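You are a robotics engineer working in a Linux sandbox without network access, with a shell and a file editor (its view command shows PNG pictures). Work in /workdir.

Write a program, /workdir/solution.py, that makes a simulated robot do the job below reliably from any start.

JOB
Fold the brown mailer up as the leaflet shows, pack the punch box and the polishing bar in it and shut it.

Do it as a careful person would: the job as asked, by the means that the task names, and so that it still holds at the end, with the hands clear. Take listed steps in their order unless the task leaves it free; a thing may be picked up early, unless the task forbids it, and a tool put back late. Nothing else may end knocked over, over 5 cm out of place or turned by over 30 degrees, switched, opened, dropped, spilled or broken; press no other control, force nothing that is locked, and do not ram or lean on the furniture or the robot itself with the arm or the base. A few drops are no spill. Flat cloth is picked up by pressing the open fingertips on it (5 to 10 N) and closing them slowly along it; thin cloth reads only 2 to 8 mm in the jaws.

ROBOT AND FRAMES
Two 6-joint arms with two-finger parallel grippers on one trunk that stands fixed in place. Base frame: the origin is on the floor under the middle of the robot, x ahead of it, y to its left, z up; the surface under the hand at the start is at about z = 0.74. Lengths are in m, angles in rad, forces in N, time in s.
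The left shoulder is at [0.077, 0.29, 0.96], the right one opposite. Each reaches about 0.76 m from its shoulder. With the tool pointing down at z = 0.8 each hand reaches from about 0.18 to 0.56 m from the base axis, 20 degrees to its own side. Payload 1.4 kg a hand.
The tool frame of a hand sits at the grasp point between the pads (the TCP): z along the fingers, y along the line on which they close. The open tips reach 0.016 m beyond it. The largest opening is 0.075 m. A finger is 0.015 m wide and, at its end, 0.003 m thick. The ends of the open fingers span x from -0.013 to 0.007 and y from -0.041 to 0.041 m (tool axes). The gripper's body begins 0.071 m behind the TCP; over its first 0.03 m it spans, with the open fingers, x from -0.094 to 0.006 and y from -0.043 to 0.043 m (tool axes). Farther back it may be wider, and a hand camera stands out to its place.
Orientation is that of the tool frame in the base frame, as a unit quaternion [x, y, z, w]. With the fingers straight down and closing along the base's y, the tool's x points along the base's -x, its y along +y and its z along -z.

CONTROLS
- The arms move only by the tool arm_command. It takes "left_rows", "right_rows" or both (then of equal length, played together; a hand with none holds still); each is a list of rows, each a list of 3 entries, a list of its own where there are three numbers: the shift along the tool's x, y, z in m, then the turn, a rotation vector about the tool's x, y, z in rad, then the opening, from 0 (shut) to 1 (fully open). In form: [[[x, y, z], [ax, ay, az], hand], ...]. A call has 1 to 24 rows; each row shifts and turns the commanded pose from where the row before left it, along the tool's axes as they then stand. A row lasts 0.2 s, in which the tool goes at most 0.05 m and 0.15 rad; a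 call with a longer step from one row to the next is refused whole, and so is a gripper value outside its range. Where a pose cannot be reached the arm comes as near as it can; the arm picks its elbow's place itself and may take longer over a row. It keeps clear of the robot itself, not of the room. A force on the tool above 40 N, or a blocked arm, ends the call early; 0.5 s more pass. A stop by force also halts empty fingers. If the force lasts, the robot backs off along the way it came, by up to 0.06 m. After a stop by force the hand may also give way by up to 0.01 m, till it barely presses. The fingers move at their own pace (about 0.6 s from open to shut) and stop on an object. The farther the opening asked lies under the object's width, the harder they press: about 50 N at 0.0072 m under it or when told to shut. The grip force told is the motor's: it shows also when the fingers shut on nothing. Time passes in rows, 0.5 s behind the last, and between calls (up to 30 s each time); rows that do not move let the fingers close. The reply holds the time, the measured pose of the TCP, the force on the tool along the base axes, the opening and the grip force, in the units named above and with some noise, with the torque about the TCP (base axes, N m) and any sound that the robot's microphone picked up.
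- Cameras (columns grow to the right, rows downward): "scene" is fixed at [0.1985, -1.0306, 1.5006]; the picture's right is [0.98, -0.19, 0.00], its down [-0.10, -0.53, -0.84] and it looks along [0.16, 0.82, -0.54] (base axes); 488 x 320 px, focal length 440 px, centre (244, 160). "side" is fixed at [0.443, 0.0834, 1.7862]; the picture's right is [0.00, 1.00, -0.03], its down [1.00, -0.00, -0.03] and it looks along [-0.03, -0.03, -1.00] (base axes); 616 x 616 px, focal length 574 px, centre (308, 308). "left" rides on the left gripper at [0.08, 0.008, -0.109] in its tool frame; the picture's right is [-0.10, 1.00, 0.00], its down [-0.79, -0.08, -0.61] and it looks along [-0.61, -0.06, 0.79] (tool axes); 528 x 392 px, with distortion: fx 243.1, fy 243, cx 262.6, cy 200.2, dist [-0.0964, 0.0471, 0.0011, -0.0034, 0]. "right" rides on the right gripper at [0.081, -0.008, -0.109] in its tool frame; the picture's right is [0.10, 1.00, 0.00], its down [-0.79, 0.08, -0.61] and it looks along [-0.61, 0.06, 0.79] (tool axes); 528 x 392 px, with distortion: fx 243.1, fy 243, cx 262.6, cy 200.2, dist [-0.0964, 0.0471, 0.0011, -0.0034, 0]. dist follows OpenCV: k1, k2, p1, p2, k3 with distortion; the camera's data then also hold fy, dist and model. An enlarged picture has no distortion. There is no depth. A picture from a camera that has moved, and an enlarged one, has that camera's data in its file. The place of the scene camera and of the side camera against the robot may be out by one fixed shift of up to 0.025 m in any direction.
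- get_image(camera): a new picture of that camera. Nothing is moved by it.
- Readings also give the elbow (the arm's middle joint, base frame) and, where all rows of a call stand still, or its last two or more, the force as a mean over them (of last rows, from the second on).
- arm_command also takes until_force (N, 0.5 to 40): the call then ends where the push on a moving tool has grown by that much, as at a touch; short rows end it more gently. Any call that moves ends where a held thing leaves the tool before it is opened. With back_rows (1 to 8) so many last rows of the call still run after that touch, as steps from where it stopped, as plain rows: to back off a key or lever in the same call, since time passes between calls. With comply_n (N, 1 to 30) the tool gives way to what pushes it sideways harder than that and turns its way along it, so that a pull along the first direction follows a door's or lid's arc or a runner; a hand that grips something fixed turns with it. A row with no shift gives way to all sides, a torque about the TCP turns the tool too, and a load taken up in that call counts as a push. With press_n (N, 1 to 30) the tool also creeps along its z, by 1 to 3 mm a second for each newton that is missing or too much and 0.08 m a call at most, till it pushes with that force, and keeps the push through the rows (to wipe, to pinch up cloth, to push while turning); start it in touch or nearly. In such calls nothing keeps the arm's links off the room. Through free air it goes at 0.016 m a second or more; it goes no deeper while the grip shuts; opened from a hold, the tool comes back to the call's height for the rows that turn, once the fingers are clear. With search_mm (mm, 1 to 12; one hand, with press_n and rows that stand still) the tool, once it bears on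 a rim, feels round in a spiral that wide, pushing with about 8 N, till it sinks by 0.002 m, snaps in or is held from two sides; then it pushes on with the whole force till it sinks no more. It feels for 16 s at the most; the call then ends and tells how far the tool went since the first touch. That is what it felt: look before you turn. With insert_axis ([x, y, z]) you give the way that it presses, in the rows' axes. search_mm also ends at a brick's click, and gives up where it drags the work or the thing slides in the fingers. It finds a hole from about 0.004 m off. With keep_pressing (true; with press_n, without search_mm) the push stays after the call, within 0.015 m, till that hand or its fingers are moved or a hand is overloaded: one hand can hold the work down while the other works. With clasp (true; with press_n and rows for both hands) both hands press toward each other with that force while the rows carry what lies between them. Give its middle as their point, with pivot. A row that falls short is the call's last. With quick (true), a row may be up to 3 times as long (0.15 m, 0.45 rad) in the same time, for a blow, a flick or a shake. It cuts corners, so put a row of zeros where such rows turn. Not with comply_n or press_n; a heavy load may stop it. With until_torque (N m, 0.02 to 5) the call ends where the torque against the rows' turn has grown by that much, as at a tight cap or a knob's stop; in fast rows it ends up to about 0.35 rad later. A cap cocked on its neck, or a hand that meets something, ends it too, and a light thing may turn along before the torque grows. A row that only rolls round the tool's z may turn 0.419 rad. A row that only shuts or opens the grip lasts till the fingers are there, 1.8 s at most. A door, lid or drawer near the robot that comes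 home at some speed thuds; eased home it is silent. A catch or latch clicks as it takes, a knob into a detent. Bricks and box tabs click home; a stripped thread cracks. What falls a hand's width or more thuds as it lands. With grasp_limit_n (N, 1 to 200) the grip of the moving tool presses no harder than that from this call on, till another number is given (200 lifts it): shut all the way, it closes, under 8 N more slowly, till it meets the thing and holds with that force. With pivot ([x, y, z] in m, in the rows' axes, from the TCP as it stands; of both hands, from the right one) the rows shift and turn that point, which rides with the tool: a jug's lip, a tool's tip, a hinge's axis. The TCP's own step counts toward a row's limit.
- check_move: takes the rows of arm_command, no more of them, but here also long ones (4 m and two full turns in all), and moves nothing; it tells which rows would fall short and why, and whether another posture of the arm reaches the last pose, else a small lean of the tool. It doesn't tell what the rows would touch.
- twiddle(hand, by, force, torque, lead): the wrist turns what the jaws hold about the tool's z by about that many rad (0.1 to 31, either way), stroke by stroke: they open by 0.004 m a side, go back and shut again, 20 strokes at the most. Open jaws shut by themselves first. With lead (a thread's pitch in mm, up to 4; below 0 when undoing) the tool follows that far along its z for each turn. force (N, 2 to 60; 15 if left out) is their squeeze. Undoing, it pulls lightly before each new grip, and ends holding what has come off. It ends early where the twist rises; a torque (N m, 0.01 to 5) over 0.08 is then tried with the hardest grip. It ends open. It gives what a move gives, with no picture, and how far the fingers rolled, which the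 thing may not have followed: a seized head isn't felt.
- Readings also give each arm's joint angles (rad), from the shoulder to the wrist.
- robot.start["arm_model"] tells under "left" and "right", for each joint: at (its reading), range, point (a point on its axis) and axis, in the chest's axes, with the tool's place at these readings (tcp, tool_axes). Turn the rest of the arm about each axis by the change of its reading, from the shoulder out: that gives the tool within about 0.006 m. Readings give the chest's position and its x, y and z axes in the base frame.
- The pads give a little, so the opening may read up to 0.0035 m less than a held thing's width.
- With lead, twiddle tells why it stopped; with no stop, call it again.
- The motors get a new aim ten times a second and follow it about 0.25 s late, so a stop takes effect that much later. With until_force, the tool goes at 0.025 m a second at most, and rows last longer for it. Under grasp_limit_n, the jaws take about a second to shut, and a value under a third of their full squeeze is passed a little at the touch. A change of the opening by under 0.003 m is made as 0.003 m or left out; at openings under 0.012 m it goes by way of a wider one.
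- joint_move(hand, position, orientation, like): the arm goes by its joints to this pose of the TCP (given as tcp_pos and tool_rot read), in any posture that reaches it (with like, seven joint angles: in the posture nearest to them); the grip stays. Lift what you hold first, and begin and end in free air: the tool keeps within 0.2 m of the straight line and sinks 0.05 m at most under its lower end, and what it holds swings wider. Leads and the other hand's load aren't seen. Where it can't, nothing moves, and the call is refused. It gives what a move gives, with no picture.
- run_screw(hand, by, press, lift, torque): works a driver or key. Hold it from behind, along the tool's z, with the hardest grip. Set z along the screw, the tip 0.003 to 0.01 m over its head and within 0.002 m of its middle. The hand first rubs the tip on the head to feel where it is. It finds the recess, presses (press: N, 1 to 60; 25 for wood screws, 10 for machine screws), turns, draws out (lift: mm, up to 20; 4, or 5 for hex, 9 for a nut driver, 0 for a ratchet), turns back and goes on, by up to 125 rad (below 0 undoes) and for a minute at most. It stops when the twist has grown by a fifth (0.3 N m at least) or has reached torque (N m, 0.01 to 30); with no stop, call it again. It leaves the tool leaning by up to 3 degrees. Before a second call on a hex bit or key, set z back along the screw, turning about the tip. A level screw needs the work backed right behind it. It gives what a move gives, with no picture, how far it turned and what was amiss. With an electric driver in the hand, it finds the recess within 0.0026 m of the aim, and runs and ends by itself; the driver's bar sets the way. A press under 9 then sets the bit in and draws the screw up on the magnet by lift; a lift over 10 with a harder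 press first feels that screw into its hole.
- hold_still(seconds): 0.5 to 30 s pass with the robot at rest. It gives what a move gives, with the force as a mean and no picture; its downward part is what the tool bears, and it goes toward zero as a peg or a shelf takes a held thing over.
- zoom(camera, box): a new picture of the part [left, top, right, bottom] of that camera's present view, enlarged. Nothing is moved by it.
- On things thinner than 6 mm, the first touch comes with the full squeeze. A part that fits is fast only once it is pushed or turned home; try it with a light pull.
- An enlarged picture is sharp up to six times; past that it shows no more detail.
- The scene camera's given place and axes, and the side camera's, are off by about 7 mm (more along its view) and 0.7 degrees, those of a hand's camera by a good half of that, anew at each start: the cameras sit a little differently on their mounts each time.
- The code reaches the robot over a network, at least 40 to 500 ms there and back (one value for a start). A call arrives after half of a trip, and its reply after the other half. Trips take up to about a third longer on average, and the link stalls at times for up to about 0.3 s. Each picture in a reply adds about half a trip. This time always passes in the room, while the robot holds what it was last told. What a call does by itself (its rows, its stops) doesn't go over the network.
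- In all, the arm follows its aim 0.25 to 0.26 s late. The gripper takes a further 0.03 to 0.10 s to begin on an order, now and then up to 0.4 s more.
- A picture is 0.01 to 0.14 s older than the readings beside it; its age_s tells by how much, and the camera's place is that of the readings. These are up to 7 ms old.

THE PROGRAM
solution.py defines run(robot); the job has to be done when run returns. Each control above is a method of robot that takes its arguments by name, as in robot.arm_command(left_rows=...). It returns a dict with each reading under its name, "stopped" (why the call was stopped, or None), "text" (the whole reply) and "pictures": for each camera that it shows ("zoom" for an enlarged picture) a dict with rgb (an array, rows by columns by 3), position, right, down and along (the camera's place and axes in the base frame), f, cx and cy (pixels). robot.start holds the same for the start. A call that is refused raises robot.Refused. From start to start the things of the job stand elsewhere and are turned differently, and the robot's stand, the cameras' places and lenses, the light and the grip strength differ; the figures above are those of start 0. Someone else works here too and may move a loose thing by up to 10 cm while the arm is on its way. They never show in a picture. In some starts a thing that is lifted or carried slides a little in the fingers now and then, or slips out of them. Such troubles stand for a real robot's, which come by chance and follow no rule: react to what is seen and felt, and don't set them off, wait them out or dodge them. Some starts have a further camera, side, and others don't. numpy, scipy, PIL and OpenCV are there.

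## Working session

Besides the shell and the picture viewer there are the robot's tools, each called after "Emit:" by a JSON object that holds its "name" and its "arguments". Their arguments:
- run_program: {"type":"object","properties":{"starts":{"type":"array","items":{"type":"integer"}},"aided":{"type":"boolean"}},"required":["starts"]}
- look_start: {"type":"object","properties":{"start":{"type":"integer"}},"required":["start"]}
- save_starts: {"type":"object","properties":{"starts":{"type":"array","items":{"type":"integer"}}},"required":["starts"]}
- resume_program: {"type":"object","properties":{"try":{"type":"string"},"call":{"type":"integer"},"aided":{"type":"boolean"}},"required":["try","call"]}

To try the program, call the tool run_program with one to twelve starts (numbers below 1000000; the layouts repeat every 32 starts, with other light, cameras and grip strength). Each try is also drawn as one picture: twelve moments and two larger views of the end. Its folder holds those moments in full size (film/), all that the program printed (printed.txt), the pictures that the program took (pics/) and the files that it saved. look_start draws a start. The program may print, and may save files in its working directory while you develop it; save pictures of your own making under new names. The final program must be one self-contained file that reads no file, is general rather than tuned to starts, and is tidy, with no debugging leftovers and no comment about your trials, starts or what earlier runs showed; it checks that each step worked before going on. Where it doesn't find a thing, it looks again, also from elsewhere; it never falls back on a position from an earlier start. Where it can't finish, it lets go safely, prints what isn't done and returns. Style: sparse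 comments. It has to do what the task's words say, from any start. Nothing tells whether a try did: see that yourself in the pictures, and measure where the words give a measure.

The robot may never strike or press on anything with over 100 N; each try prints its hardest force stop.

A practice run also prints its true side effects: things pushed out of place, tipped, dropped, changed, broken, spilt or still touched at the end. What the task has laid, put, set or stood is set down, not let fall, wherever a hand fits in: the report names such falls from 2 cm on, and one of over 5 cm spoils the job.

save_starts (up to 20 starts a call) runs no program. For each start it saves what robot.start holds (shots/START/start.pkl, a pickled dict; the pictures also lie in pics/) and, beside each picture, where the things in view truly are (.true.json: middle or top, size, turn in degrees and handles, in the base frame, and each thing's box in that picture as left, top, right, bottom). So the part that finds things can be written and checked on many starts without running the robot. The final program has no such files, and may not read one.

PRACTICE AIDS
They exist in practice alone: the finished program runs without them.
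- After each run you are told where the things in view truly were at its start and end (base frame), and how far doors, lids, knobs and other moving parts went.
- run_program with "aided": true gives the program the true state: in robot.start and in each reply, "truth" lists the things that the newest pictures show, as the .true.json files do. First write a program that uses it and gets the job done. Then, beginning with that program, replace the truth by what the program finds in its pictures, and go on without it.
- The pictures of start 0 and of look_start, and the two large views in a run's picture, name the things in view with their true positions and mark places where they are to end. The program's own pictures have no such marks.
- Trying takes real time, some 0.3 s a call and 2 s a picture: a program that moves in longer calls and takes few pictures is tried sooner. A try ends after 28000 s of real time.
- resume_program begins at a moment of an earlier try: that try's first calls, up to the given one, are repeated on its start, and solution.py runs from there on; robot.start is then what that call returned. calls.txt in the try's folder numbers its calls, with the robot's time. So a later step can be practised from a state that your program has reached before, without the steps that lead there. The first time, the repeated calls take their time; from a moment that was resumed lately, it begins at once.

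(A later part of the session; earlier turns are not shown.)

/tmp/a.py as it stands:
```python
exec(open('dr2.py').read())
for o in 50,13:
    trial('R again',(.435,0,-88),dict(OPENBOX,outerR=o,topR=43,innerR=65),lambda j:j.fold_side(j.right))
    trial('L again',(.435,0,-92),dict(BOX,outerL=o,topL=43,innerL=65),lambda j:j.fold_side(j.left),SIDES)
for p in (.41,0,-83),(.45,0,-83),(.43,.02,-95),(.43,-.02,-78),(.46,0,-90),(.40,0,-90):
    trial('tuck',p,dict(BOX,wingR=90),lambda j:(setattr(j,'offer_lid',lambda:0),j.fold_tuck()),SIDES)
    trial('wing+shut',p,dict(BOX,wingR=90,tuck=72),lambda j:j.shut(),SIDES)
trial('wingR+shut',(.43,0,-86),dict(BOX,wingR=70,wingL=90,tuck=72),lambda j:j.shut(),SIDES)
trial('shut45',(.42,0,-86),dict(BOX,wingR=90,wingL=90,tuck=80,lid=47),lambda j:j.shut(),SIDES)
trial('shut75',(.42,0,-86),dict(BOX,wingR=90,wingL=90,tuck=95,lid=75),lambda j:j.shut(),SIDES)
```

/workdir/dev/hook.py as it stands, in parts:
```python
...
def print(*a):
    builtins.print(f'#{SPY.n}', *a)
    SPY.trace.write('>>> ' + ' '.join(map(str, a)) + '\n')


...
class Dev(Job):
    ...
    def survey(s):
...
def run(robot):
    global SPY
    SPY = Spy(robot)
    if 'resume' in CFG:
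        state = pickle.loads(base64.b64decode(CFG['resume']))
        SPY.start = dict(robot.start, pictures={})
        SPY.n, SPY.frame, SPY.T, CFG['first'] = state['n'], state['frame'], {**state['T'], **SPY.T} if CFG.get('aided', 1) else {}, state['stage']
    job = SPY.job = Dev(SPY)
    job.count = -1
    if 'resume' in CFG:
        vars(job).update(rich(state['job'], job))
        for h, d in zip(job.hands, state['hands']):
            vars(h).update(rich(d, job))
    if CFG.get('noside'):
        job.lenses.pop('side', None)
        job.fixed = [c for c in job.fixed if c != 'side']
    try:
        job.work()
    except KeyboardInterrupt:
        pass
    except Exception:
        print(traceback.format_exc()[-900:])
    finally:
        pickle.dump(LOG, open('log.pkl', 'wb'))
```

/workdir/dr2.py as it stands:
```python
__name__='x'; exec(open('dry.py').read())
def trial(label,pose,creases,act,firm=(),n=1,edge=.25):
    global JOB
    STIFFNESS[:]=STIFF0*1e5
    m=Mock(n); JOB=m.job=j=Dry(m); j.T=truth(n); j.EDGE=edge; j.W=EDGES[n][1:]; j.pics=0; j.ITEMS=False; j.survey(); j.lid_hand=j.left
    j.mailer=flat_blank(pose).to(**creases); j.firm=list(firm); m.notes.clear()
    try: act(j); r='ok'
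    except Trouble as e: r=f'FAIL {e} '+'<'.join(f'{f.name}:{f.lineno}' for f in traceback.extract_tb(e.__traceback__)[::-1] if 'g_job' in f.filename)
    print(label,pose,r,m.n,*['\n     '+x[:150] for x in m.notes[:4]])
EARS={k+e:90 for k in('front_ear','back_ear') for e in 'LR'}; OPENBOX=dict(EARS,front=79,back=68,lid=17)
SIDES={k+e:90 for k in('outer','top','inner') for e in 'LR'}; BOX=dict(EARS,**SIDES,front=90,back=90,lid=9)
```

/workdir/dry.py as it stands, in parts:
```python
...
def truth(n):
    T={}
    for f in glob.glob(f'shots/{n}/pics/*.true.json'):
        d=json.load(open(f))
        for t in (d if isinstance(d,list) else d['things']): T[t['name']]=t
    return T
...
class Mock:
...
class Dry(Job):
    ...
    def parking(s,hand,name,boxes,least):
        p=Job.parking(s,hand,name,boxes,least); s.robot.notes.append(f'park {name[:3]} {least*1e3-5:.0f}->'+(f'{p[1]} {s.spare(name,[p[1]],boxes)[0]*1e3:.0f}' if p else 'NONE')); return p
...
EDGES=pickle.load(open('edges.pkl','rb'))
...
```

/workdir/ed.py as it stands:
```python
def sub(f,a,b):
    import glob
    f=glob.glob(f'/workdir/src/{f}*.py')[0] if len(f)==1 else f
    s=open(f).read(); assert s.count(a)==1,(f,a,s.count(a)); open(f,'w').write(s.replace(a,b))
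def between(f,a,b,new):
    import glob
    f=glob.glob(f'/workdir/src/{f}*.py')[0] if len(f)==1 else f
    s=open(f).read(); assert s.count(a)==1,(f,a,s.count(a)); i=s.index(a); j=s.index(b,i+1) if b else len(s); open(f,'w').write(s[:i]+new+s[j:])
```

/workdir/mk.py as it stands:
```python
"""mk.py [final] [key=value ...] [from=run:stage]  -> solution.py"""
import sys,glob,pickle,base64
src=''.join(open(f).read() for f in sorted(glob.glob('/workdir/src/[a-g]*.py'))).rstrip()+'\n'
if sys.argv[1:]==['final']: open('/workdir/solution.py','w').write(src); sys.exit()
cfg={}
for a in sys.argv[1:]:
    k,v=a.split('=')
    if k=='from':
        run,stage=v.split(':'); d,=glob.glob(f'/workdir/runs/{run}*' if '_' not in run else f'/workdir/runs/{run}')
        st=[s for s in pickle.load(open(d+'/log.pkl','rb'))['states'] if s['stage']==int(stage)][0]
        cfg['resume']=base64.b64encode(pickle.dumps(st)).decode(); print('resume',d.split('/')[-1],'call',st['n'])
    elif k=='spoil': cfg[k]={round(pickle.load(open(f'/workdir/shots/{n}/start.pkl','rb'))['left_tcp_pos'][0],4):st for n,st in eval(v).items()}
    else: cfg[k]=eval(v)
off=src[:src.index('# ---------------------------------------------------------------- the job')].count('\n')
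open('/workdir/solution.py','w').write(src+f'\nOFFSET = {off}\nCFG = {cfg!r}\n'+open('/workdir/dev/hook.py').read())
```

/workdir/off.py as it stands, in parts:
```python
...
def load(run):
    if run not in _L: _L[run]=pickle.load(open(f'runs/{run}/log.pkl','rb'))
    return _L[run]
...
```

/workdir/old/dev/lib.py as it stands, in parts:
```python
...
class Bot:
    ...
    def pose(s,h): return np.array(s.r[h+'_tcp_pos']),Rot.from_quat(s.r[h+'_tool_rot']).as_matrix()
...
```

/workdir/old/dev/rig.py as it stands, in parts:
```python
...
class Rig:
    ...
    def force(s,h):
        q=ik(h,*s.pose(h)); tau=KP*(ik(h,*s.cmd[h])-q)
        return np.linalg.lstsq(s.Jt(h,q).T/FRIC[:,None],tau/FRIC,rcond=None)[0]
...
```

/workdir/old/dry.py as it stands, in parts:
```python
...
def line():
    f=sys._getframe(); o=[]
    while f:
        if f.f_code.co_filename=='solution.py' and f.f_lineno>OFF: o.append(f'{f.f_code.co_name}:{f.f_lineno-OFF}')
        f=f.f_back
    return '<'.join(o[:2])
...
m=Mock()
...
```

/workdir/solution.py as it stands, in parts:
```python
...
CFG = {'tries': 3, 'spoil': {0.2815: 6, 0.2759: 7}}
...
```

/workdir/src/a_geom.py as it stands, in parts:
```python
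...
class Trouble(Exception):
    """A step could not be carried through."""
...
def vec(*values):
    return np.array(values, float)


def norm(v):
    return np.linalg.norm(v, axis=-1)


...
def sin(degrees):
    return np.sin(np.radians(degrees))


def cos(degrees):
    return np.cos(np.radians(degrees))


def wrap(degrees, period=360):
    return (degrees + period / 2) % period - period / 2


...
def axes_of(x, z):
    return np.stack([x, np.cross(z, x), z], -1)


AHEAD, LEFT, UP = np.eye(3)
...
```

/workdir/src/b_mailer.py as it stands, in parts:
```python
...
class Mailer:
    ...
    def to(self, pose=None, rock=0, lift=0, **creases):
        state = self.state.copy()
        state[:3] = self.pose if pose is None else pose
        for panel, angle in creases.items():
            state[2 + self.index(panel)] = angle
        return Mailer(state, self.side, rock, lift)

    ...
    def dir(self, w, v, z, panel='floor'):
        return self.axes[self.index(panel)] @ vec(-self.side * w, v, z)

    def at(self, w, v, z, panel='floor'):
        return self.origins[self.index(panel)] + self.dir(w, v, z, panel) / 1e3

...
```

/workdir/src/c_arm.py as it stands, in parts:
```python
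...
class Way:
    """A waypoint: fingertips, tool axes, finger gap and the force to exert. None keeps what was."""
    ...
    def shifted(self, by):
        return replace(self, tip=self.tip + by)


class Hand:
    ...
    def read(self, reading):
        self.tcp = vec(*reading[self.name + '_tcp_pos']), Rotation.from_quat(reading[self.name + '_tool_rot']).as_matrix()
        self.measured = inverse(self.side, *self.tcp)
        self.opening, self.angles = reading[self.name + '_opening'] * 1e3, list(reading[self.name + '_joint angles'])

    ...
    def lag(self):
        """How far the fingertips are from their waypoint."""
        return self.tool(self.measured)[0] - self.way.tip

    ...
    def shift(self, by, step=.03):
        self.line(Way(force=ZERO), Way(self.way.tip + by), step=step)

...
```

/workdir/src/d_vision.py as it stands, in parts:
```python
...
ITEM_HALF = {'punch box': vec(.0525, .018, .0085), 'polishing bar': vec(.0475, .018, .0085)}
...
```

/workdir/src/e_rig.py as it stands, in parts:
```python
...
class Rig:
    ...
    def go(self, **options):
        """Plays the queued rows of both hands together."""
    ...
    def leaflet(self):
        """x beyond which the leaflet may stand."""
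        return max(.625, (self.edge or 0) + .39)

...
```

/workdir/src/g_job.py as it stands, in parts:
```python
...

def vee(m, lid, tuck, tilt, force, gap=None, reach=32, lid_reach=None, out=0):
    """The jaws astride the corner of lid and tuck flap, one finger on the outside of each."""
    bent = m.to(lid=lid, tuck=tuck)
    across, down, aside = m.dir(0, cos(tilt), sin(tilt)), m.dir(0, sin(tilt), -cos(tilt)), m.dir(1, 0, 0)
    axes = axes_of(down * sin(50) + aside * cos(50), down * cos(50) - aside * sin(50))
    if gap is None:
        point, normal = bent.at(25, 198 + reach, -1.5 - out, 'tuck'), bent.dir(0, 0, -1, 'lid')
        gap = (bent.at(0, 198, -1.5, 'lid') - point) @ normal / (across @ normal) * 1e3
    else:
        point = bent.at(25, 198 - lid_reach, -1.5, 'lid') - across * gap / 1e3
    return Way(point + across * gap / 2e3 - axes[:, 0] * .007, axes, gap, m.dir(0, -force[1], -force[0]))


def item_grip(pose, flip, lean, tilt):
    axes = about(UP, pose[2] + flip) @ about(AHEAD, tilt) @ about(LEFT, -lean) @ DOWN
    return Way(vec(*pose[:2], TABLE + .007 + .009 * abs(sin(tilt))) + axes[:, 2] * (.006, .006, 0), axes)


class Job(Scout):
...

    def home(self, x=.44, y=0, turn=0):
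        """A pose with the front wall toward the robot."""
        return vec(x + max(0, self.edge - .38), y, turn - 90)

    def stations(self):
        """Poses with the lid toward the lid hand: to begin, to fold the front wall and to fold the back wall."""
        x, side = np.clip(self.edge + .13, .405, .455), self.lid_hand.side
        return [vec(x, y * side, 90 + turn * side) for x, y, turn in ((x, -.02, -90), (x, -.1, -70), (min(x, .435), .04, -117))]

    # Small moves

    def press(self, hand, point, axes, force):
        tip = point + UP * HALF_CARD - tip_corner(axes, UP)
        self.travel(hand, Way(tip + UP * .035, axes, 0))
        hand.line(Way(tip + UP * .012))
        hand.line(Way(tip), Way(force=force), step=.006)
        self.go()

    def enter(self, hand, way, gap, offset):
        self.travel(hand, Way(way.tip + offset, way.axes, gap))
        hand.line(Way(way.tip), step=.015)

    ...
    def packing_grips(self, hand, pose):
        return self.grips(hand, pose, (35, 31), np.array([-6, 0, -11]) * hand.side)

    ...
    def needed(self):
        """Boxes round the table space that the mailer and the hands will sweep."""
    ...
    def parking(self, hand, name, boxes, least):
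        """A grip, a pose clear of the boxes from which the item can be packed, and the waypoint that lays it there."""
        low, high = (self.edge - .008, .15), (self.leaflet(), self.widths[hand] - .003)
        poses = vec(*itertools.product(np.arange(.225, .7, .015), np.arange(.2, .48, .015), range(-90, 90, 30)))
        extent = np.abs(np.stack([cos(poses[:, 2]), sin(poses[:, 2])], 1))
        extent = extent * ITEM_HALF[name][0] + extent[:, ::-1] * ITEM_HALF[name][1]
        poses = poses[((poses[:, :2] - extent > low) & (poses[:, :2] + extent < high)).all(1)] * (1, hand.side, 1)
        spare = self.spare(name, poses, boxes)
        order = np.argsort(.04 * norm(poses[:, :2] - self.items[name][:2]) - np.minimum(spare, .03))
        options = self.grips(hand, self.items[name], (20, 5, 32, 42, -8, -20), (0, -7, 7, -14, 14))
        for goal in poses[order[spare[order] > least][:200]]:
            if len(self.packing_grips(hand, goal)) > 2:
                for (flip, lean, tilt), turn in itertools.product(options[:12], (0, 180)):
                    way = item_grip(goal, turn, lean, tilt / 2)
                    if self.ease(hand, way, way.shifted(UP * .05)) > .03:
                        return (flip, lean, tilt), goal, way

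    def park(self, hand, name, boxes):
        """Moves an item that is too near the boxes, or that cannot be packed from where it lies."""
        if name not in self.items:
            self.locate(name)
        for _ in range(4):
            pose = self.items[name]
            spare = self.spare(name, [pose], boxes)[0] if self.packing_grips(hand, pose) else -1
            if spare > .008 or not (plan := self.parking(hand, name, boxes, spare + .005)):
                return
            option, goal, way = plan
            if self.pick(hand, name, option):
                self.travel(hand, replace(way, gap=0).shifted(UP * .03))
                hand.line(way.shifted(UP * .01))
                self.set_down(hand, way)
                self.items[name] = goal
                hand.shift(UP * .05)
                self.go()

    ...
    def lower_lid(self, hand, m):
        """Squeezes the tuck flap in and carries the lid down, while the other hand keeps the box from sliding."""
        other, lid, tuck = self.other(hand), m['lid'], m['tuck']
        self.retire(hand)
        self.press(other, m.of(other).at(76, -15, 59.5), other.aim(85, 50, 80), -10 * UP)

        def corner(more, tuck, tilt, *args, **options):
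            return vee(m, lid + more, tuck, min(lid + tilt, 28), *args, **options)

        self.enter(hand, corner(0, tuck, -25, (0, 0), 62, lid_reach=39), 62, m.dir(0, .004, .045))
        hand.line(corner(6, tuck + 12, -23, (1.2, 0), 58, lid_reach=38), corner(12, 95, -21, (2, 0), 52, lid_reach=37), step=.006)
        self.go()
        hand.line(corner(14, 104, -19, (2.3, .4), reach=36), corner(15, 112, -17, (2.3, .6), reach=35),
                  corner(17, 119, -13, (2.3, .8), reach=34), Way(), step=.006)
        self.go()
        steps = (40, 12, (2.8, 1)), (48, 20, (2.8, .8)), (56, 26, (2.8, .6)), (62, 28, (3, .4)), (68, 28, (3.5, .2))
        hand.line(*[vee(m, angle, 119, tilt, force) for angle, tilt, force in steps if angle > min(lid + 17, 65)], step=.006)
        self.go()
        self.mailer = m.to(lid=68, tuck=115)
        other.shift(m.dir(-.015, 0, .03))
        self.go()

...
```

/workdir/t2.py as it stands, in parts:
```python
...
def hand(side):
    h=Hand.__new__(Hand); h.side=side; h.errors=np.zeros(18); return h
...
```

```bash
cd /workdir; cat > /tmp/e.py <<'E'
from ed import *
between('g','''    def home(self, x=.44''','''    # Small moves''','''    def middle(self):
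        """y of the work: off the robot's middle where the table leaves little room for an item on one side."""
        return sum(hand.side * np.clip(self.widths[hand] - .365, -.045, 0) for hand in self.hands)

    def home(self, x=.44, y=None, turn=0):
        """A pose with the front wall toward the robot."""
        return vec(x + max(0, self.edge - .38), self.middle() if y is None else y, turn - 90)

    def stations(self):
        """Poses with the lid toward the lid hand: to begin, to fold the front wall and to fold the back wall."""
        x, side = np.clip(self.edge + .13, .405, .455), self.lid_hand.side
        return [vec(x, self.middle() + y * side, 90 + turn * side)
                for x, y, turn in ((x, -.02, -90), (x, -.1, -70), (min(x, .435), .04, -117))]

''')
sub('g','''        poses = poses[((poses[:, :2] - extent > low) & (poses[:, :2] + extent < high)).all(1)] * (1, hand.side, 1)
        spare = self.spare(name, poses, boxes)
        order = np.argsort(.04 * norm(poses[:, :2] - self.items[name][:2]) - np.minimum(spare, .03))
''','''        inset = np.minimum(poses[:, :2] - extent - low, high - poses[:, :2] - extent).min(1)
        poses, inset = poses[inset > 0] * (1, hand.side, 1), inset[inset > 0]
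        spare = self.spare(name, poses, boxes)
        order = np.argsort(.04 * norm(poses[:, :2] - self.items[name][:2]) - np.minimum(spare, .035) - np.minimum(inset, .03) / 2)
''')
sub('g','if spare > .008 or not (plan := self.parking(hand, name, boxes, spare + .005)):','if spare > .016 or not (plan := self.parking(hand, name, boxes, max(0, spare + .005))):')
between('g','def vee(','def item_grip','''def vee(m, lid, tuck, tilt, force, reach=32, clear=0):
    """The jaws astride the corner of lid and tuck flap: one fingertip on the flap, the other on the lid or clear of it."""
    bent = m.to(lid=lid, tuck=tuck)
    across, down, aside = m.dir(0, cos(tilt), sin(tilt)), m.dir(0, sin(tilt), -cos(tilt)), m.dir(1, 0, 0)
    axes = axes_of(down * sin(50) + aside * cos(50), down * cos(50) - aside * sin(50))
    point, normal = bent.at(25, 198 + reach, -1.5, 'tuck'), bent.dir(0, 0, -1, 'lid')
    gap = (bent.at(0, 198, -1.5, 'lid') - point) @ normal / (across @ normal) * 1e3 + clear
    return Way(point + across * gap / 2e3 - axes[:, 0] * .007, axes, gap, m.dir(0, -force[1], -force[0]))


''')
between('g','''        def corner(more, tuck, tilt, *args''','''        self.mailer = m.to(lid=68, tuck=115)''','''        def corner(more, tuck, tilt, *contact):
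            return vee(m, lid + more, tuck, min(lid + more + tilt, 28), *contact)

        above = corner(0, tuck, -22, (0, 0), 39, 13).shifted(UP * .012)
        self.enter(hand, above, above.gap, UP * .03)
        self.go()
        steps = (1, tuck, (0, 0), 39, 12), (4, 86, (1, 0), 39, 10), (7, 97, (1.8, -.4), 39, 9), (10, 107, (2.5, -.9), 38, 8)
        hand.line(*[corner(more, angle, -24, *contact) for more, angle, *contact in steps if angle >= tuck], Way(), step=.004)
        hand.line(corner(13, 114, -27, (2.7, -.4), 36, 4), corner(17, 119, -30, (2.3, .8), 34), Way(), Way(), step=.004)
        self.go()
        if hand.opening < hand.way.gap + 5:
            steps = (40, 12, (2.8, 1)), (48, 20, (2.8, .8)), (56, 26, (2.8, .6)), (62, 28, (3, .4)), (68, 28, (3.5, .2))
            hand.line(*[vee(m, angle, 119, tilt, force) for angle, tilt, force in steps if angle > min(lid + 17, 65)], step=.006)
            self.go()
        if hand.opening > hand.way.gap + 5 or norm(hand.lag()) > .018:
            hand.line(corner(17, 100, -24, (0, 0), 39, 15), corner(5, 70, -22, (0, 0), 39, 15), step=.008)
            hand.shift(UP * .03)
            self.go()
            raise Trouble('the lid does not come down')
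''')
E
python3 /tmp/e.py; python3 dry.py 2 19 20 25 12 13 | cut -c1-170
```

```text
2 0.25 ok 236 calls 668 s 100 pics cpu 16
    park pun -5->[  0.27   0.25 -90.  ] 41
    pick:543<pack:633: l LEAFLET -1
19 0.3 ok 247 calls 693 s 98 pics cpu 19
    park pun -1->[  0.33   0.23 -90.  ] 10
    park pun 10->[  0.31   0.23 -90.  ] 17
    park pol 4->[ 0.37 -0.37  0.  ] 37
    : HANDS -3
20 0.25 ok 243 calls 701 s 104 pics cpu 16
    park pun -5->[  0.27   0.25 -90.  ] 41
    pick:543<pack:633: l LEAFLET -1
25 0.3 ok 239 calls 701 s 97 pics cpu 18
    park pun -5->[0.39 0.26 0.  ] 22
    park pol -5->[ 0.48 -0.47 30.  ] 40
12 0.35 ok 249 calls 725 s 105 pics cpu 19
    park pun -5->[0.52 0.4  0.  ] 46
    park pol -5->[ 0.67 -0.26  0.  ] 36
13 0.3 ok 240 calls 688 s 101 pics cpu 18
    park pun -5->[  0.54   0.41 -30.  ] 37
    park pol -5->[ 0.39 -0.29  0.  ] 26
```

```bash
cd /workdir; cat > /tmp/e.py <<'E'
from ed import *
sub('g','self.parking(hand, name, boxes, max(0, spare + .005))','self.parking(hand, name, boxes, max(0, spare + .01))')
sub('g','norm(hand.lag()) > .018','norm(hand.lag()) > .014')
sub('g','np.minimum(inset, .03) / 2','np.minimum(inset, .03) / 3')
sub('dev/hook.py',"if CFG.get('noside'):","if round(SPY.start['left_tcp_pos'][0], 4) in CFG.get('noside', ()):")
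sub('mk.py','''    else: cfg[k]=eval(v)''','''    elif k=='noside': cfg[k]=[round(pickle.load(open(f'/workdir/shots/{n}/start.pkl','rb'))['left_tcp_pos'][0],4) for n in eval(v+',')]
    else: cfg[k]=eval(v)''')
E
python3 /tmp/e.py; Q=1 python3 dry.py 19 9 7 | cut -c1-170; python3 /tmp/a.py 2>&1 | grep -v "joint" | cut -c1-170; python3 mk.py tries=3 noside=9; grep "^CFG" solution.py
```

```text
19 0.3 ok 241 calls 683 s 97 pics cpu 13
    park pun 4->[  0.31   0.23 -90.  ] 17
    park pol 9->[ 0.37 -0.37  0.  ] 37
9 0.3 ok 238 calls 696 s 100 pics cpu 13
    park pol -5->[ 0.63 -0.37  0.  ] 35
7 0.25 ok 235 calls 664 s 96 pics cpu 12
    park pol -5->[  0.27  -0.29 -90.  ] 41
R again (0.435, 0, -88) ok 23
L again (0.435, 0, -92) ok 26
R again (0.435, 0, -88) ok 24
L again (0.435, 0, -92) ok 28
tuck (0.41, 0, -83) ok 10 
wing+shut (0.41, 0, -83) ok 26 
tuck (0.45, 0, -83) ok 10 
wing+shut (0.45, 0, -83) ok 27 
tuck (0.43, 0.02, -95) ok 10 
wing+shut (0.43, 0.02, -95) ok 27 
tuck (0.43, -0.02, -78) ok 10 
wing+shut (0.43, -0.02, -78) ok 26 
tuck (0.46, 0, -90) ok 10 
wing+shut (0.46, 0, -90) ok 26 
tuck (0.4, 0, -90) ok 10 
wing+shut (0.4, 0, -90) ok 27 
wingR+shut (0.43, 0, -86) ok 25 
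shut45 (0.42, 0, -86) ok 12
shut75 (0.42, 0, -86) ok 5
CFG = {'tries': 3, 'noside': [0.3131]}
```

```bash
cd /workdir; cat > /tmp/e.py <<'E'
from ed import *
sub('g','max(0, spare + .01))','spare + .01 if spare > 0 else 0)')
sub('g','low, high = (self.edge - .008, .15), (self.leaflet(), self.widths[hand] - .003)','low, high = (self.edge, .15), (self.leaflet(), self.widths[hand] - .003)')
sub('g','np.arange(.225, .7, .015), np.arange(.2, .48, .015)','np.arange(self.edge + .02, .7, .015), np.arange(.2, .48, .015)')
E
python3 /tmp/e.py; cat > /tmp/c.py <<'E'
exec(open('dr2.py').read())
for n in range(32):
    m=Mock(n); JOB=m.job=j=Dry(m); j.T=truth(n); j.EDGE=round(EDGES[n][0]+.002,3); j.W=EDGES[n][1:]; j.pics=0; j.ITEMS=True; j.survey()
    out=f'{n} e{j.edge:.2f} w{j.widths[j.left]:.2f},{j.widths[j.right]:.2f}'
    j.lid_hand=j.left if abs(wrap(j.mailer.pose[2]))<90 else j.right; b=j.needed()
    for h,k in zip(j.hands,ITEM_HALF):
        now=j.spare(k,[j.items[k]],b)[0] if j.packing_grips(h,j.items[k]) else -.099
        if now>.016: out+=' stays'; continue
        p=Job.parking(j,h,k,b,0)
        out+=f' {now*1e3:.0f}>'+(f'{j.spare(k,[p[1]],b)[0]*1e3:.0f}@{p[1][0]:.2f},{p[1][1]:.2f},{p[1][2]:.0f}' if p else 'NONE')
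    print(out,flush=True)
E
python3 /tmp/c.py
```

```text
0 e0.26 w0.42,0.45 -7>35@0.47,0.37,0 -99>38@0.55,-0.40,0
1 e0.26 w0.47,0.40 -99>35@0.52,0.41,0 -20>35@0.56,-0.37,0
2 e0.26 w0.32,0.55 -20>27@0.28,0.23,-90 stays
3 e0.41 w0.47,0.40 -20>35@0.64,0.37,0 -20>35@0.64,-0.37,0
4 e0.31 w0.42,0.45 -20>35@0.49,0.37,0 -20>39@0.61,-0.37,30
5 e0.20 w0.47,0.40 -20>35@0.49,0.37,0 6>35@0.27,-0.28,-90
6 e0.21 w0.37,0.50 -99>33@0.27,0.29,-90 -99>40@0.27,-0.35,-90
7 e0.26 w0.47,0.40 stays -20>31@0.59,-0.37,0
8 e0.31 w0.47,0.40 14>35@0.42,0.37,0 -20>34@0.63,-0.37,0
9 e0.31 w0.47,0.40 stays -14>35@0.64,-0.37,0
10 e0.21 w0.42,0.45 -99>40@0.27,0.29,-90 stays
11 e0.36 w0.37,0.50 -20>34@0.68,0.31,0 stays
12 e0.36 w0.52,0.35 -20>46@0.53,0.40,0 -20>37@0.68,-0.26,0
13 e0.31 w0.52,0.35 -20>37@0.55,0.41,-30 -20>18@0.40,-0.29,0
14 e0.36 w0.37,0.50 -20>34@0.68,0.29,0 -20>38@0.48,-0.43,30
15 e0.31 w0.47,0.40 -20>36@0.54,0.40,-30 -20>38@0.39,-0.35,0
16 e0.36 w0.37,0.50 -20>34@0.68,0.25,0 -17>39@0.51,-0.41,30
17 e0.36 w0.42,0.45 -20>35@0.65,0.37,0 -2>35@0.57,-0.37,0
18 e0.26 w0.47,0.40 stays -20>30@0.40,-0.35,0
19 e0.31 w0.32,0.55 -1>17@0.33,0.23,-90 4>38@0.40,-0.40,-90
20 e0.26 w0.32,0.55 -20>27@0.28,0.23,-90 stays
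21 e0.21 w0.37,0.50 -20>33@0.27,0.29,-90 -99>38@0.27,-0.32,-90
22 e0.31 w0.37,0.50 -20>19@0.64,0.32,-30 -20>37@0.54,-0.40,30
23 e0.21 w0.46,0.40 -99>43@0.32,0.35,-30 -1>22@0.27,-0.35,30
24 e0.31 w0.47,0.40 -99>39@0.61,0.37,-30 -20>38@0.39,-0.35,0
25 e0.31 w0.32,0.55 -20>12@0.40,0.26,0 -20>36@0.48,-0.47,30
26 e0.21 w0.37,0.50 -20>33@0.27,0.29,-90 stays
27 e0.31 w0.52,0.35 -7>46@0.51,0.40,0 -20>12@0.64,-0.28,-60
28 e0.31 w0.37,0.50 -20>12@0.40,0.31,0 -20>36@0.51,-0.41,30
29 e0.31 w0.42,0.45 -20>38@0.61,0.38,0 -0>39@0.61,-0.37,30
30 e0.26 w0.52,0.35 stays -20>36@0.28,-0.28,-90
31 e0.26 w0.47,0.40 -20>35@0.50,0.37,0 -99>35@0.28,-0.29,-90
```

```bash
cd /workdir; cat > /tmp/e.py <<'E'
from ed import *
sub('g','self.widths[hand] - .365, -.045, 0','self.widths[hand] - .38, -.05, 0')
sub('g','np.arange(self.edge + .02, .7, .015), np.arange(.2, .48, .015)','np.arange(self.edge + .02, .7, .015), np.arange(.2, .48, .01)')
E
python3 /tmp/e.py; python3 /tmp/c.py | grep -E ">(1|2|NONE|[0-9]@)" & python3 dry.py 19 25 27 30 | cut -c1-170; wait;  python3 mk.py tries=3 noside=9
```

```text
19 e0.31 w0.32,0.55 -1>16@0.33,0.24,-90 -1>36@0.40,-0.39,-30
22 e0.31 w0.37,0.50 -20>27@0.64,0.32,-30 -20>36@0.57,-0.40,30
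25 e0.31 w0.32,0.55 -20>12@0.40,0.25,0 -20>39@0.49,-0.47,30
27 e0.31 w0.52,0.35 -20>36@0.51,0.40,0 -20>28@0.64,-0.30,30
28 e0.31 w0.37,0.50 -20>28@0.39,0.32,30 -20>39@0.54,-0.41,30
19 0.3 ok 241 calls 687 s 97 pics cpu 18
    park pun -5->[  0.32   0.24 -90.  ] 17
    park pol -5->[ 0.38 -0.37  0.  ] 37
25 0.3 ok 240 calls 691 s 97 pics cpu 18
    park pun -5->[0.4  0.26 0.  ] 18
    park pol -5->[ 0.49 -0.47 30.  ] 38
27 0.3 ok 245 calls 712 s 101 pics cpu 20
    park pun -5->[0.5 0.4 0. ] 36
    park pol -5->[ 0.64 -0.3  30.  ] 24
    roll:422<fold_side:390: HANDS 7
30 0.25 ok 238 calls 694 s 100 pics cpu 17
    park pol -5->[  0.27  -0.26 -90.  ] 42
```

Emit:
{"name": "run_program", "arguments": {"starts": [19,27,9], "aided": true}}

```text
start 19: the program ran to its end; ended at 970 s after 441 calls; force stops 0; side effects: none; picture: runs/072_start19/film.png
truly, at the start (base frame, m): brown mailer middle [0.446, -0.119, 0.741], turned -43.0 degrees; punch box middle [0.378, 0.135, 0.748], turned 132.0 degrees; brown mailer inside top [0.449, -0.116, 0.743], turned -43.0 degrees; polishing bar middle [0.401, -0.363, 0.748], turned -95.0 degrees; brown mailer left inner wall middle [0.321, 0.0, 0.741], turned to -0.0 degrees (shut 90.0, open 0.0); brown mailer left wall top middle [0.344, -0.022, 0.741], turned to -0.0 degrees (shut 90.0, open 0.0); brown mailer front wall middle [0.394, -0.175, 0.741], turned to 0.0 degrees (shut 90.0, open 0.0); brown mailer left outer wall middle [0.368, -0.045, 0.741], turned to -0.0 degrees (shut 90.0, open 0.0); brown mailer left front ear middle [0.325, -0.108, 0.741], turned to -0.0 degrees (shut 90.0, open 0.0); brown mailer right front ear middle [0.464, -0.24, 0.741], turned to -0.0 degrees (shut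 90.0, open 0.0); brown mailer left back ear middle [0.429, 0.001, 0.741], turned to 0.0 degrees (shut 90.0, open 0.0); brown mailer right outer wall middle [0.525, -0.194, 0.741], turned to -0.0 degrees (shut 90.0, open 0.0); brown mailer left lid wing middle [0.487, 0.052, 0.741], turned to 0.0 degrees (shut 90.0, open 0.0); brown mailer right wall top middle [0.549, -0.216, 0.741], turned to -0.0 degrees (shut 90.0, open 0.0); brown mailer back wall middle [0.499, -0.063, 0.741], turned to -0.0 degrees (shut 90.0, open 0.0); brown mailer right inner wall middle [0.572, -0.238, 0.741], turned to -0.0 degrees (shut 90.0, open 0.0)
truly, at the end (base frame, m): brown mailer middle [0.431, -0.004, 0.741], turned -89.0 degrees; punch box middle [0.436, -0.004, 0.751], turned 93.0 degrees; brown mailer inside top [0.435, -0.004, 0.743], turned -89.0 degrees; polishing bar middle [0.436, -0.003, 0.768], turned -93.0 degrees; brown mailer left wall top middle [0.43, 0.071, 0.8], turned to 93.6 degrees (shut 90.0, open 0.0); brown mailer right wall top middle [0.432, -0.08, 0.801], turned to 83.9 degrees (shut 90.0, open 0.0); brown mailer left front ear middle [0.403, 0.07, 0.77], turned to 89.4 degrees (shut 90.0, open 0.0); brown mailer right front ear middle [0.404, -0.08, 0.77], turned to 89.4 degrees (shut 90.0, open 0.0); brown mailer left outer wall middle [0.43, 0.074, 0.771], turned to 89.5 degrees (shut 90.0, open 0.0); brown mailer right outer wall middle [0.432, -0.083, 0.771], turned to 89.6 degrees (shut 90.0, open 0.0); brown mailer left inner wall middle [0.43, 0.067, 0.771], turned to 85.7 degrees (shut 90.0, open 0.0); brown mailer left lid wing middle [0.432, 0.062, 0.777], turned to 91.4 degrees (shut 90.0, open 0.0); brown mailer right inner wall middle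 [0.432, -0.076, 0.772], turned to 95.4 degrees (shut 90.0, open 0.0); brown mailer right lid wing middle [0.433, -0.071, 0.777], turned to 91.6 degrees (shut 90.0, open 0.0); brown mailer left back ear middle [0.456, 0.071, 0.769], turned to 89.4 degrees (shut 90.0, open 0.0); brown mailer right back ear middle [0.458, -0.079, 0.769], turned to 89.4 degrees (shut 90.0, open 0.0)
truly, parts that move: brown mailer left inner wall turns from 90 (shut) to 0 (open) degrees: -0 at the start, -0.2 to 110.6 on the way, 85.7 at the end; brown mailer left wall top turns from 90 (shut) to 0 (open) degrees: -0 at the start, -0.2 to 99 on the way, 93.6 at the end; brown mailer front wall turns from 90 (shut) to 0 (open) degrees: 0 at the start, 0 to 135.4 on the way, 89.1 at the end; brown mailer left outer wall turns from 90 (shut) to 0 (open) degrees: -0 at the start, -0 to 90.5 on the way, 89.5 at the end; brown mailer left front ear turns from 90 (shut) to 0 (open) degrees: -0 at the start, -1.3 to 163.6 on the way, 89.4 at the end; brown mailer right front ear turns from 90 (shut) to 0 (open) degrees: -0 at the start, -1.5 to 162.3 on the way, 89.4 at the end; brown mailer left back ear turns from 90 (shut) to 0 (open) degrees: 0 at the start, -0.8 to 158 on the way, 89.4 at the end; brown mailer right outer wall turns from 90 (shut) to 0 (open) degrees: -0 at the start, -0.2 to 90.4 on the way, 89.6 at the end
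#47 survey 443,-112,-42.9 edge 0.296 widths 0.324 0.540 ['scene', 'side']  true 446,-119,-43.5 pun err [-0.4 -0.2 -0.2] pol err [0.3 1.8 0.2]
#47 79s stage 0 find the blank and the items: ok
#105 211s stage 1 raise the lid: ok
#121 257s stage 2 fold the front wall: ok
#126 fold the back wall: row 1 (row 1: the arm would meet the other arm; short by 0.006 m and 0.035 rad)
#135 look 400,-53,-192.0 back=78 lid=2 share 0.49 ERR 0,0,179.8 back=25 lid=-16 tuck=-4 (4.1s)
#176 381s stage 3 fold the back wall: ok
#197 435s stage 4 fold the left ears: ok
#218 490s stage 5 fold the right ears: ok
#259 look 435,-48,-85.8 lid=2 iR=93 share 0.94 ERR 1,-1,0.5 tR=13 iR=-8 (1.1s)
#264 look 435,-48,-85.9 tR=87 iR=88 share 0.90 ERR 1,-1,0.2 iR=-7 (2.2s)
#264 572s stage 6 lock the right side wall: ok
#305 look 433,-51,-94.1 tL=85 iL=83 share 0.82 ERR 1,-1,0.3 tL=-10 (3.2s)
#305 652s stage 7 lock the left side wall: ok
#325 695s stage 8 pack the punch box: ok
#356 761s stage 9 pack the polishing bar: ok
#377 797s stage 10 fold the right wing: ok
#391 827s stage 11 fold the tuck flap: ok
#394 fold the left wing: stopped in row 2 (right hand): the arm was blocked; the commanded pose is now the measured one
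#422 900s stage 12 fold the left wing: ok
#439 look 427,2,-88.9 back=92 tuck=84 wR=95 wL=118 share 0.94 ERR 0,-1,-0.2 tuck=-4 wL=27 (4.5s)
#439 960s stage 13 shut the lid: ok

start 27: the program ran to its end; ended at 846 s after 392 calls; force stops 0; side effects: none; picture: runs/072_start27/film.png
truly, at the start (base frame, m): brown mailer middle [0.422, 0.109, 0.741], turned -111.0 degrees; punch box middle [0.499, 0.368, 0.748], turned -33.0 degrees; brown mailer inside top [0.425, 0.108, 0.743], turned -111.0 degrees; polishing bar middle [0.534, -0.17, 0.748], turned 124.0 degrees; white tray middle [0.5, -0.51, 0.752], turned -90.0 degrees; brown mailer left front ear middle [0.385, 0.225, 0.741], turned to -0.0 degrees (shut 90.0, open 0.0); brown mailer left inner wall middle [0.483, 0.271, 0.741], turned to -0.0 degrees (shut 90.0, open 0.0); brown mailer right inner wall middle [0.361, -0.053, 0.741], turned to -0.0 degrees (shut 90.0, open 0.0); brown mailer left wall top middle [0.471, 0.241, 0.741], turned to -0.0 degrees (shut 90.0, open 0.0)
truly, at the end (base frame, m): brown mailer middle [0.432, 0.004, 0.741], turned -86.0 degrees; punch box middle [0.438, 0.007, 0.751], turned -83.0 degrees; brown mailer inside top [0.436, 0.004, 0.743], turned -86.0 degrees; polishing bar middle [0.437, 0.006, 0.768], turned -90.0 degrees; brown mailer left wall top middle [0.427, 0.079, 0.8], turned to 93.3 degrees (shut 90.0, open 0.0); brown mailer right wall top middle [0.438, -0.071, 0.801], turned to 81.9 degrees (shut 90.0, open 0.0); brown mailer left front ear middle [0.4, 0.077, 0.77], turned to 89.4 degrees (shut 90.0, open 0.0); brown mailer right front ear middle [0.41, -0.073, 0.77], turned to 89.4 degrees (shut 90.0, open 0.0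); brown mailer left outer wall middle [0.427, 0.082, 0.771], turned to 89.5 degrees (shut 90.0, open 0.0); brown mailer left inner wall middle [0.427, 0.075, 0.771], turned to 86.0 degrees (shut 90.0, open 0.0); brown mailer left lid wing middle [0.429, 0.07, 0.777], turned to 90.8 degrees (shut 90.0, open 0.0); brown mailer right outer wall middle [0.438, -0.075, 0.771], turned to 89.6 degrees (shut 90.0, open 0.0); brown mailer right inner wall middle [0.437, -0.068, 0.773], turned to 97.3 degrees (shut 90.0, open 0.0); brown mailer right lid wing middle [0.439, -0.062, 0.777], turned to 93.2 degrees (shut 90.0, open 0.0); brown mailer left back ear middle [0.453, 0.08, 0.769], turned to 89.4 degrees (shut 90.0, open 0.0); brown mailer right back ear middle [0.464, -0.069, 0.769], turned to 89.4 degrees (shut 90.0, open 0.0)
truly, parts that move: brown mailer left front ear turns from 90 (shut) to 0 (open) degrees: -0 at the start, -2.6 to 162.4 on the way, 89.4 at the end; brown mailer left inner wall turns from 90 (shut) to 0 (open) degrees: -0 at the start, -0 to 107.4 on the way, 86 at the end; brown mailer right inner wall turns from 90 (shut) to 0 (open) degrees: -0 at the start, -0.1 to 110.9 on the way, 97.3 at the end; brown mailer left wall top turns from 90 (shut) to 0 (open) degrees: -0 at the start, -0 to 99.1 on the way, 93.3 at the end; brown mailer front wall turns from 90 (shut) to 0 (open) degrees: 0 at the start, 0 to 135.3 on the way, 89.1 at the end; brown mailer left outer wall turns from 90 (shut) to 0 (open) degrees: -0 at the start, -0.9 to 90.4 on the way, 89.5 at the end; brown mailer left back ear turns from 90 (shut) to 0 (open) degrees: 0 at the start, -0.8 to 153.6 on the way, 89.4 at the end; brown mailer right front ear turns from 90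 (shut) to 0 (open) degrees: -0 at the start, -1.2 to 163.6 on the way, 89.4 at the end
#47 survey 419,108,-110.5 edge 0.298 widths 0.518 0.348 ['scene', 'side']  true 422,109,-110.6 pun err [ -0.5  -1.2 359.8] pol err [  -0.9    2.  -180.5]
#47 72s stage 0 find the blank and the items: ok
#104 199s stage 1 raise the lid: ok
#121 248s stage 2 fold the front wall: ok
#138 299s stage 3 fold the back wall: ok
#158 347s stage 4 fold the left ears: ok
#177 397s stage 5 fold the right ears: ok
#211 look 440,32,-85.8 share 0.85 ERR 1,0,0.1 tR=12 iR=-14 (0.9s)
#216 look 439,32,-85.9 share 0.88 ERR 0,0,0.2 tR=5 iR=-7 (1.1s)
#216 472s stage 6 lock the right side wall: ok
#258 look 435,32,-94.1 share 0.84 ERR 1,-0,-0.1 tL=-6 iL=8 (1.4s)
#258 552s stage 7 lock the left side wall: ok
#278 592s stage 8 pack the punch box: ok
#318 668s stage 9 pack the polishing bar: ok
#339 703s stage 10 fold the right wing: ok
#353 730s stage 11 fold the tuck flap: ok
#373 773s stage 12 fold the left wing: ok
#390 look 430,3,-85.8 back=94 lid=88 tuck=86 wR=108 wL=98 share 0.85 ERR 0,0,0.0 wR=15 wL=7 (5.2s)
#390 835s stage 13 shut the lid: ok

start 9: the program ran to its end; ended at 881 s after 377 calls; force stops 0; side effects: none; picture: runs/072_start9/film.png
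truly, at the start (base frame, m): brown mailer middle [0.445, -0.005, 0.741], turned -111.0 degrees; punch box middle [0.437, 0.357, 0.748], turned 62.0 degrees; brown mailer inside top [0.449, -0.007, 0.743], turned -111.0 degrees; polishing bar middle [0.622, -0.187, 0.748], turned 4.0 degrees; battery cover middle [0.53, 0.685, 0.77], turned -90.0 degrees; white tray middle [0.5, -0.56, 0.752], turned -90.0 degrees; battery cell middle [0.625, 0.585, 0.765], turned 90.0 degrees; battery cell middle [0.625, 0.64, 0.765], turned 90.0 degrees; brown mailer right inner wall middle [0.383, -0.167, 0.741], turned to -0.0 degrees (shut 90.0, open 0.0); battery cell middle [0.625, 0.695, 0.765], turned 90.0 degrees; brown mailer right wall top middle [0.395, -0.137, 0.741], turned to -0.0 degrees (shut 90.0, open 0.0); cell block middle [0.655, 0.64, 0.748], turned -90.0 degrees; battery cell middle [0.685, 0.64, 0.765], turned 90.0 degrees; brown mailer right outer wall middle [0.406, -0.106, 0.741], turned to -0.0 degrees (shut 90.0, open 0.0); battery cell middle [0.685, 0.695, 0.765], turned 90.0 degrees; brown mailer right back ear middle [0.481, -0.122, 0.741], turned to 0.0 degrees (shut 90.0, open 0.0)
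truly, at the end (base frame, m): brown mailer middle [0.444, -0.004, 0.741], turned -85.0 degrees; punch box middle [0.449, -0.001, 0.751], turned -82.0 degrees; brown mailer inside top [0.448, -0.004, 0.743], turned -85.0 degrees; polishing bar middle [0.447, -0.002, 0.768], turned 91.0 degrees; brown mailer tuck flap middle [0.453, -0.003, 0.897], turned to 67.2 degrees (shut 90.0, open 0.0); brown mailer left lid wing middle [0.46, 0.078, 0.843], turned to 53.0 degrees (shut 90.0, open 0.0); brown mailer left wall top middle [0.437, 0.071, 0.8], turned to 94.0 degrees (shut 90.0, open 0.0); brown mailer front wall middle [0.396, -0.008, 0.771], turned to 89.7 degrees (shut 90.0, open 0.0); brown mailer left front ear middle [0.41, 0.068, 0.769], turned to 89.4 degrees (shut 90.0, open 0.0); brown mailer right lid wing middle [0.469, -0.068, 0.842], turned to 93.9 degrees (shut 90.0, open 0.0); brown mailer lid middle [0.484, 0.0, 0.846], turned to 8.6 degrees (shut 90.0, open 0.0); brown mailer left outer wall middle [0.437, 0.074, 0.771], turned to 89.5 degrees (shut 90.0, open 0.0); brown mailer left inner wall middle [0.437, 0.067, 0.771], turned to 85.3 degrees (shut 90.0, open 0.0); brown mailer right wall top middle [0.451, -0.079, 0.801], turned to 82.3 degrees (shut 90.0, open 0.0); brown mailer right front ear middle [0.424, -0.081, 0.769], turned to 89.4 degrees (shut 90.0, open 0.0); brown mailer left back ear middle [0.464, 0.073, 0.769], turned to 89.4 degrees (shut 90.0, open 0.0)
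truly, parts that move: brown mailer right inner wall turns from 90 (shut) to 0 (open) degrees: -0 at the start, -0.1 to 110.2 on the way, 96.9 at the end; brown mailer right wall top turns from 90 (shut) to 0 (open) degrees: -0 at the start, -0.1 to 85 on the way, 82.3 at the end; brown mailer right outer wall turns from 90 (shut) to 0 (open) degrees: -0 at the start, -0.1 to 90.4 on the way, 89.6 at the end; brown mailer right back ear turns from 90 (shut) to 0 (open) degrees: 0 at the start, -0.4 to 154.9 on the way, 89.4 at the end; brown mailer left front ear turns from 90 (shut) to 0 (open) degrees: -0 at the start, -1.5 to 162.1 on the way, 89.4 at the end; brown mailer left inner wall turns from 90 (shut) to 0 (open) degrees: -0 at the start, -0 to 110.5 on the way, 85.3 at the end; brown mailer left wall top turns from 90 (shut) to 0 (open) degrees: -0 at the start, -0 to 99.3 on the way, 94 at the end; brown mailer left outer wall turns from 90 (shut) to 0 (open) degrees: -0 at the start, -0.4 to 90.5 on the way, 89.5 at the end
#48 survey 445,-2,-110.3 edge 0.300 widths 0.470 0.394 ['scene']  true 445,-5,-111.1 pun err [  1.1 -10.1   0.1] pol err [  -2.3    1.9 -180.7]
#48 84s stage 0 find the blank and the items: ok
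#95 201s stage 1 raise the lid: ok
#110 248s stage 2 fold the front wall: ok
#126 299s stage 3 fold the back wall: ok
#144 353s stage 4 fold the left ears: ok
#164 412s stage 5 fold the right ears: ok
#203 look 439,-0,-85.8 lid=4 tR=94 iR=95 share 0.83 ERR 0,0,0.2 tR=17 iR=-7 (0.7s)
#207 look 440,1,-85.5 share 0.71 ERR 1,1,0.1 tR=8 (0.9s)
#207 502s stage 6 lock the right side wall: ok
#257 597s stage 7 lock the left side wall: ok
#275 641s stage 8 pack the punch box: ok
#303 707s stage 9 pack the polishing bar: ok
#324 754s stage 10 fold the right wing: ok
#337 785s stage 11 fold the tuck flap: ok
#340 fold the left wing: stopped in row 2 (right hand): the arm was blocked; the commanded pose is now the measured one
#351 fold the left wing: stopped in row 2 (right hand): the arm was blocked; the commanded pose is now the measured one
#368 fold the left wing: stopped in row 2 (right hand): the arm was blocked; the commanded pose is now the measured one
```

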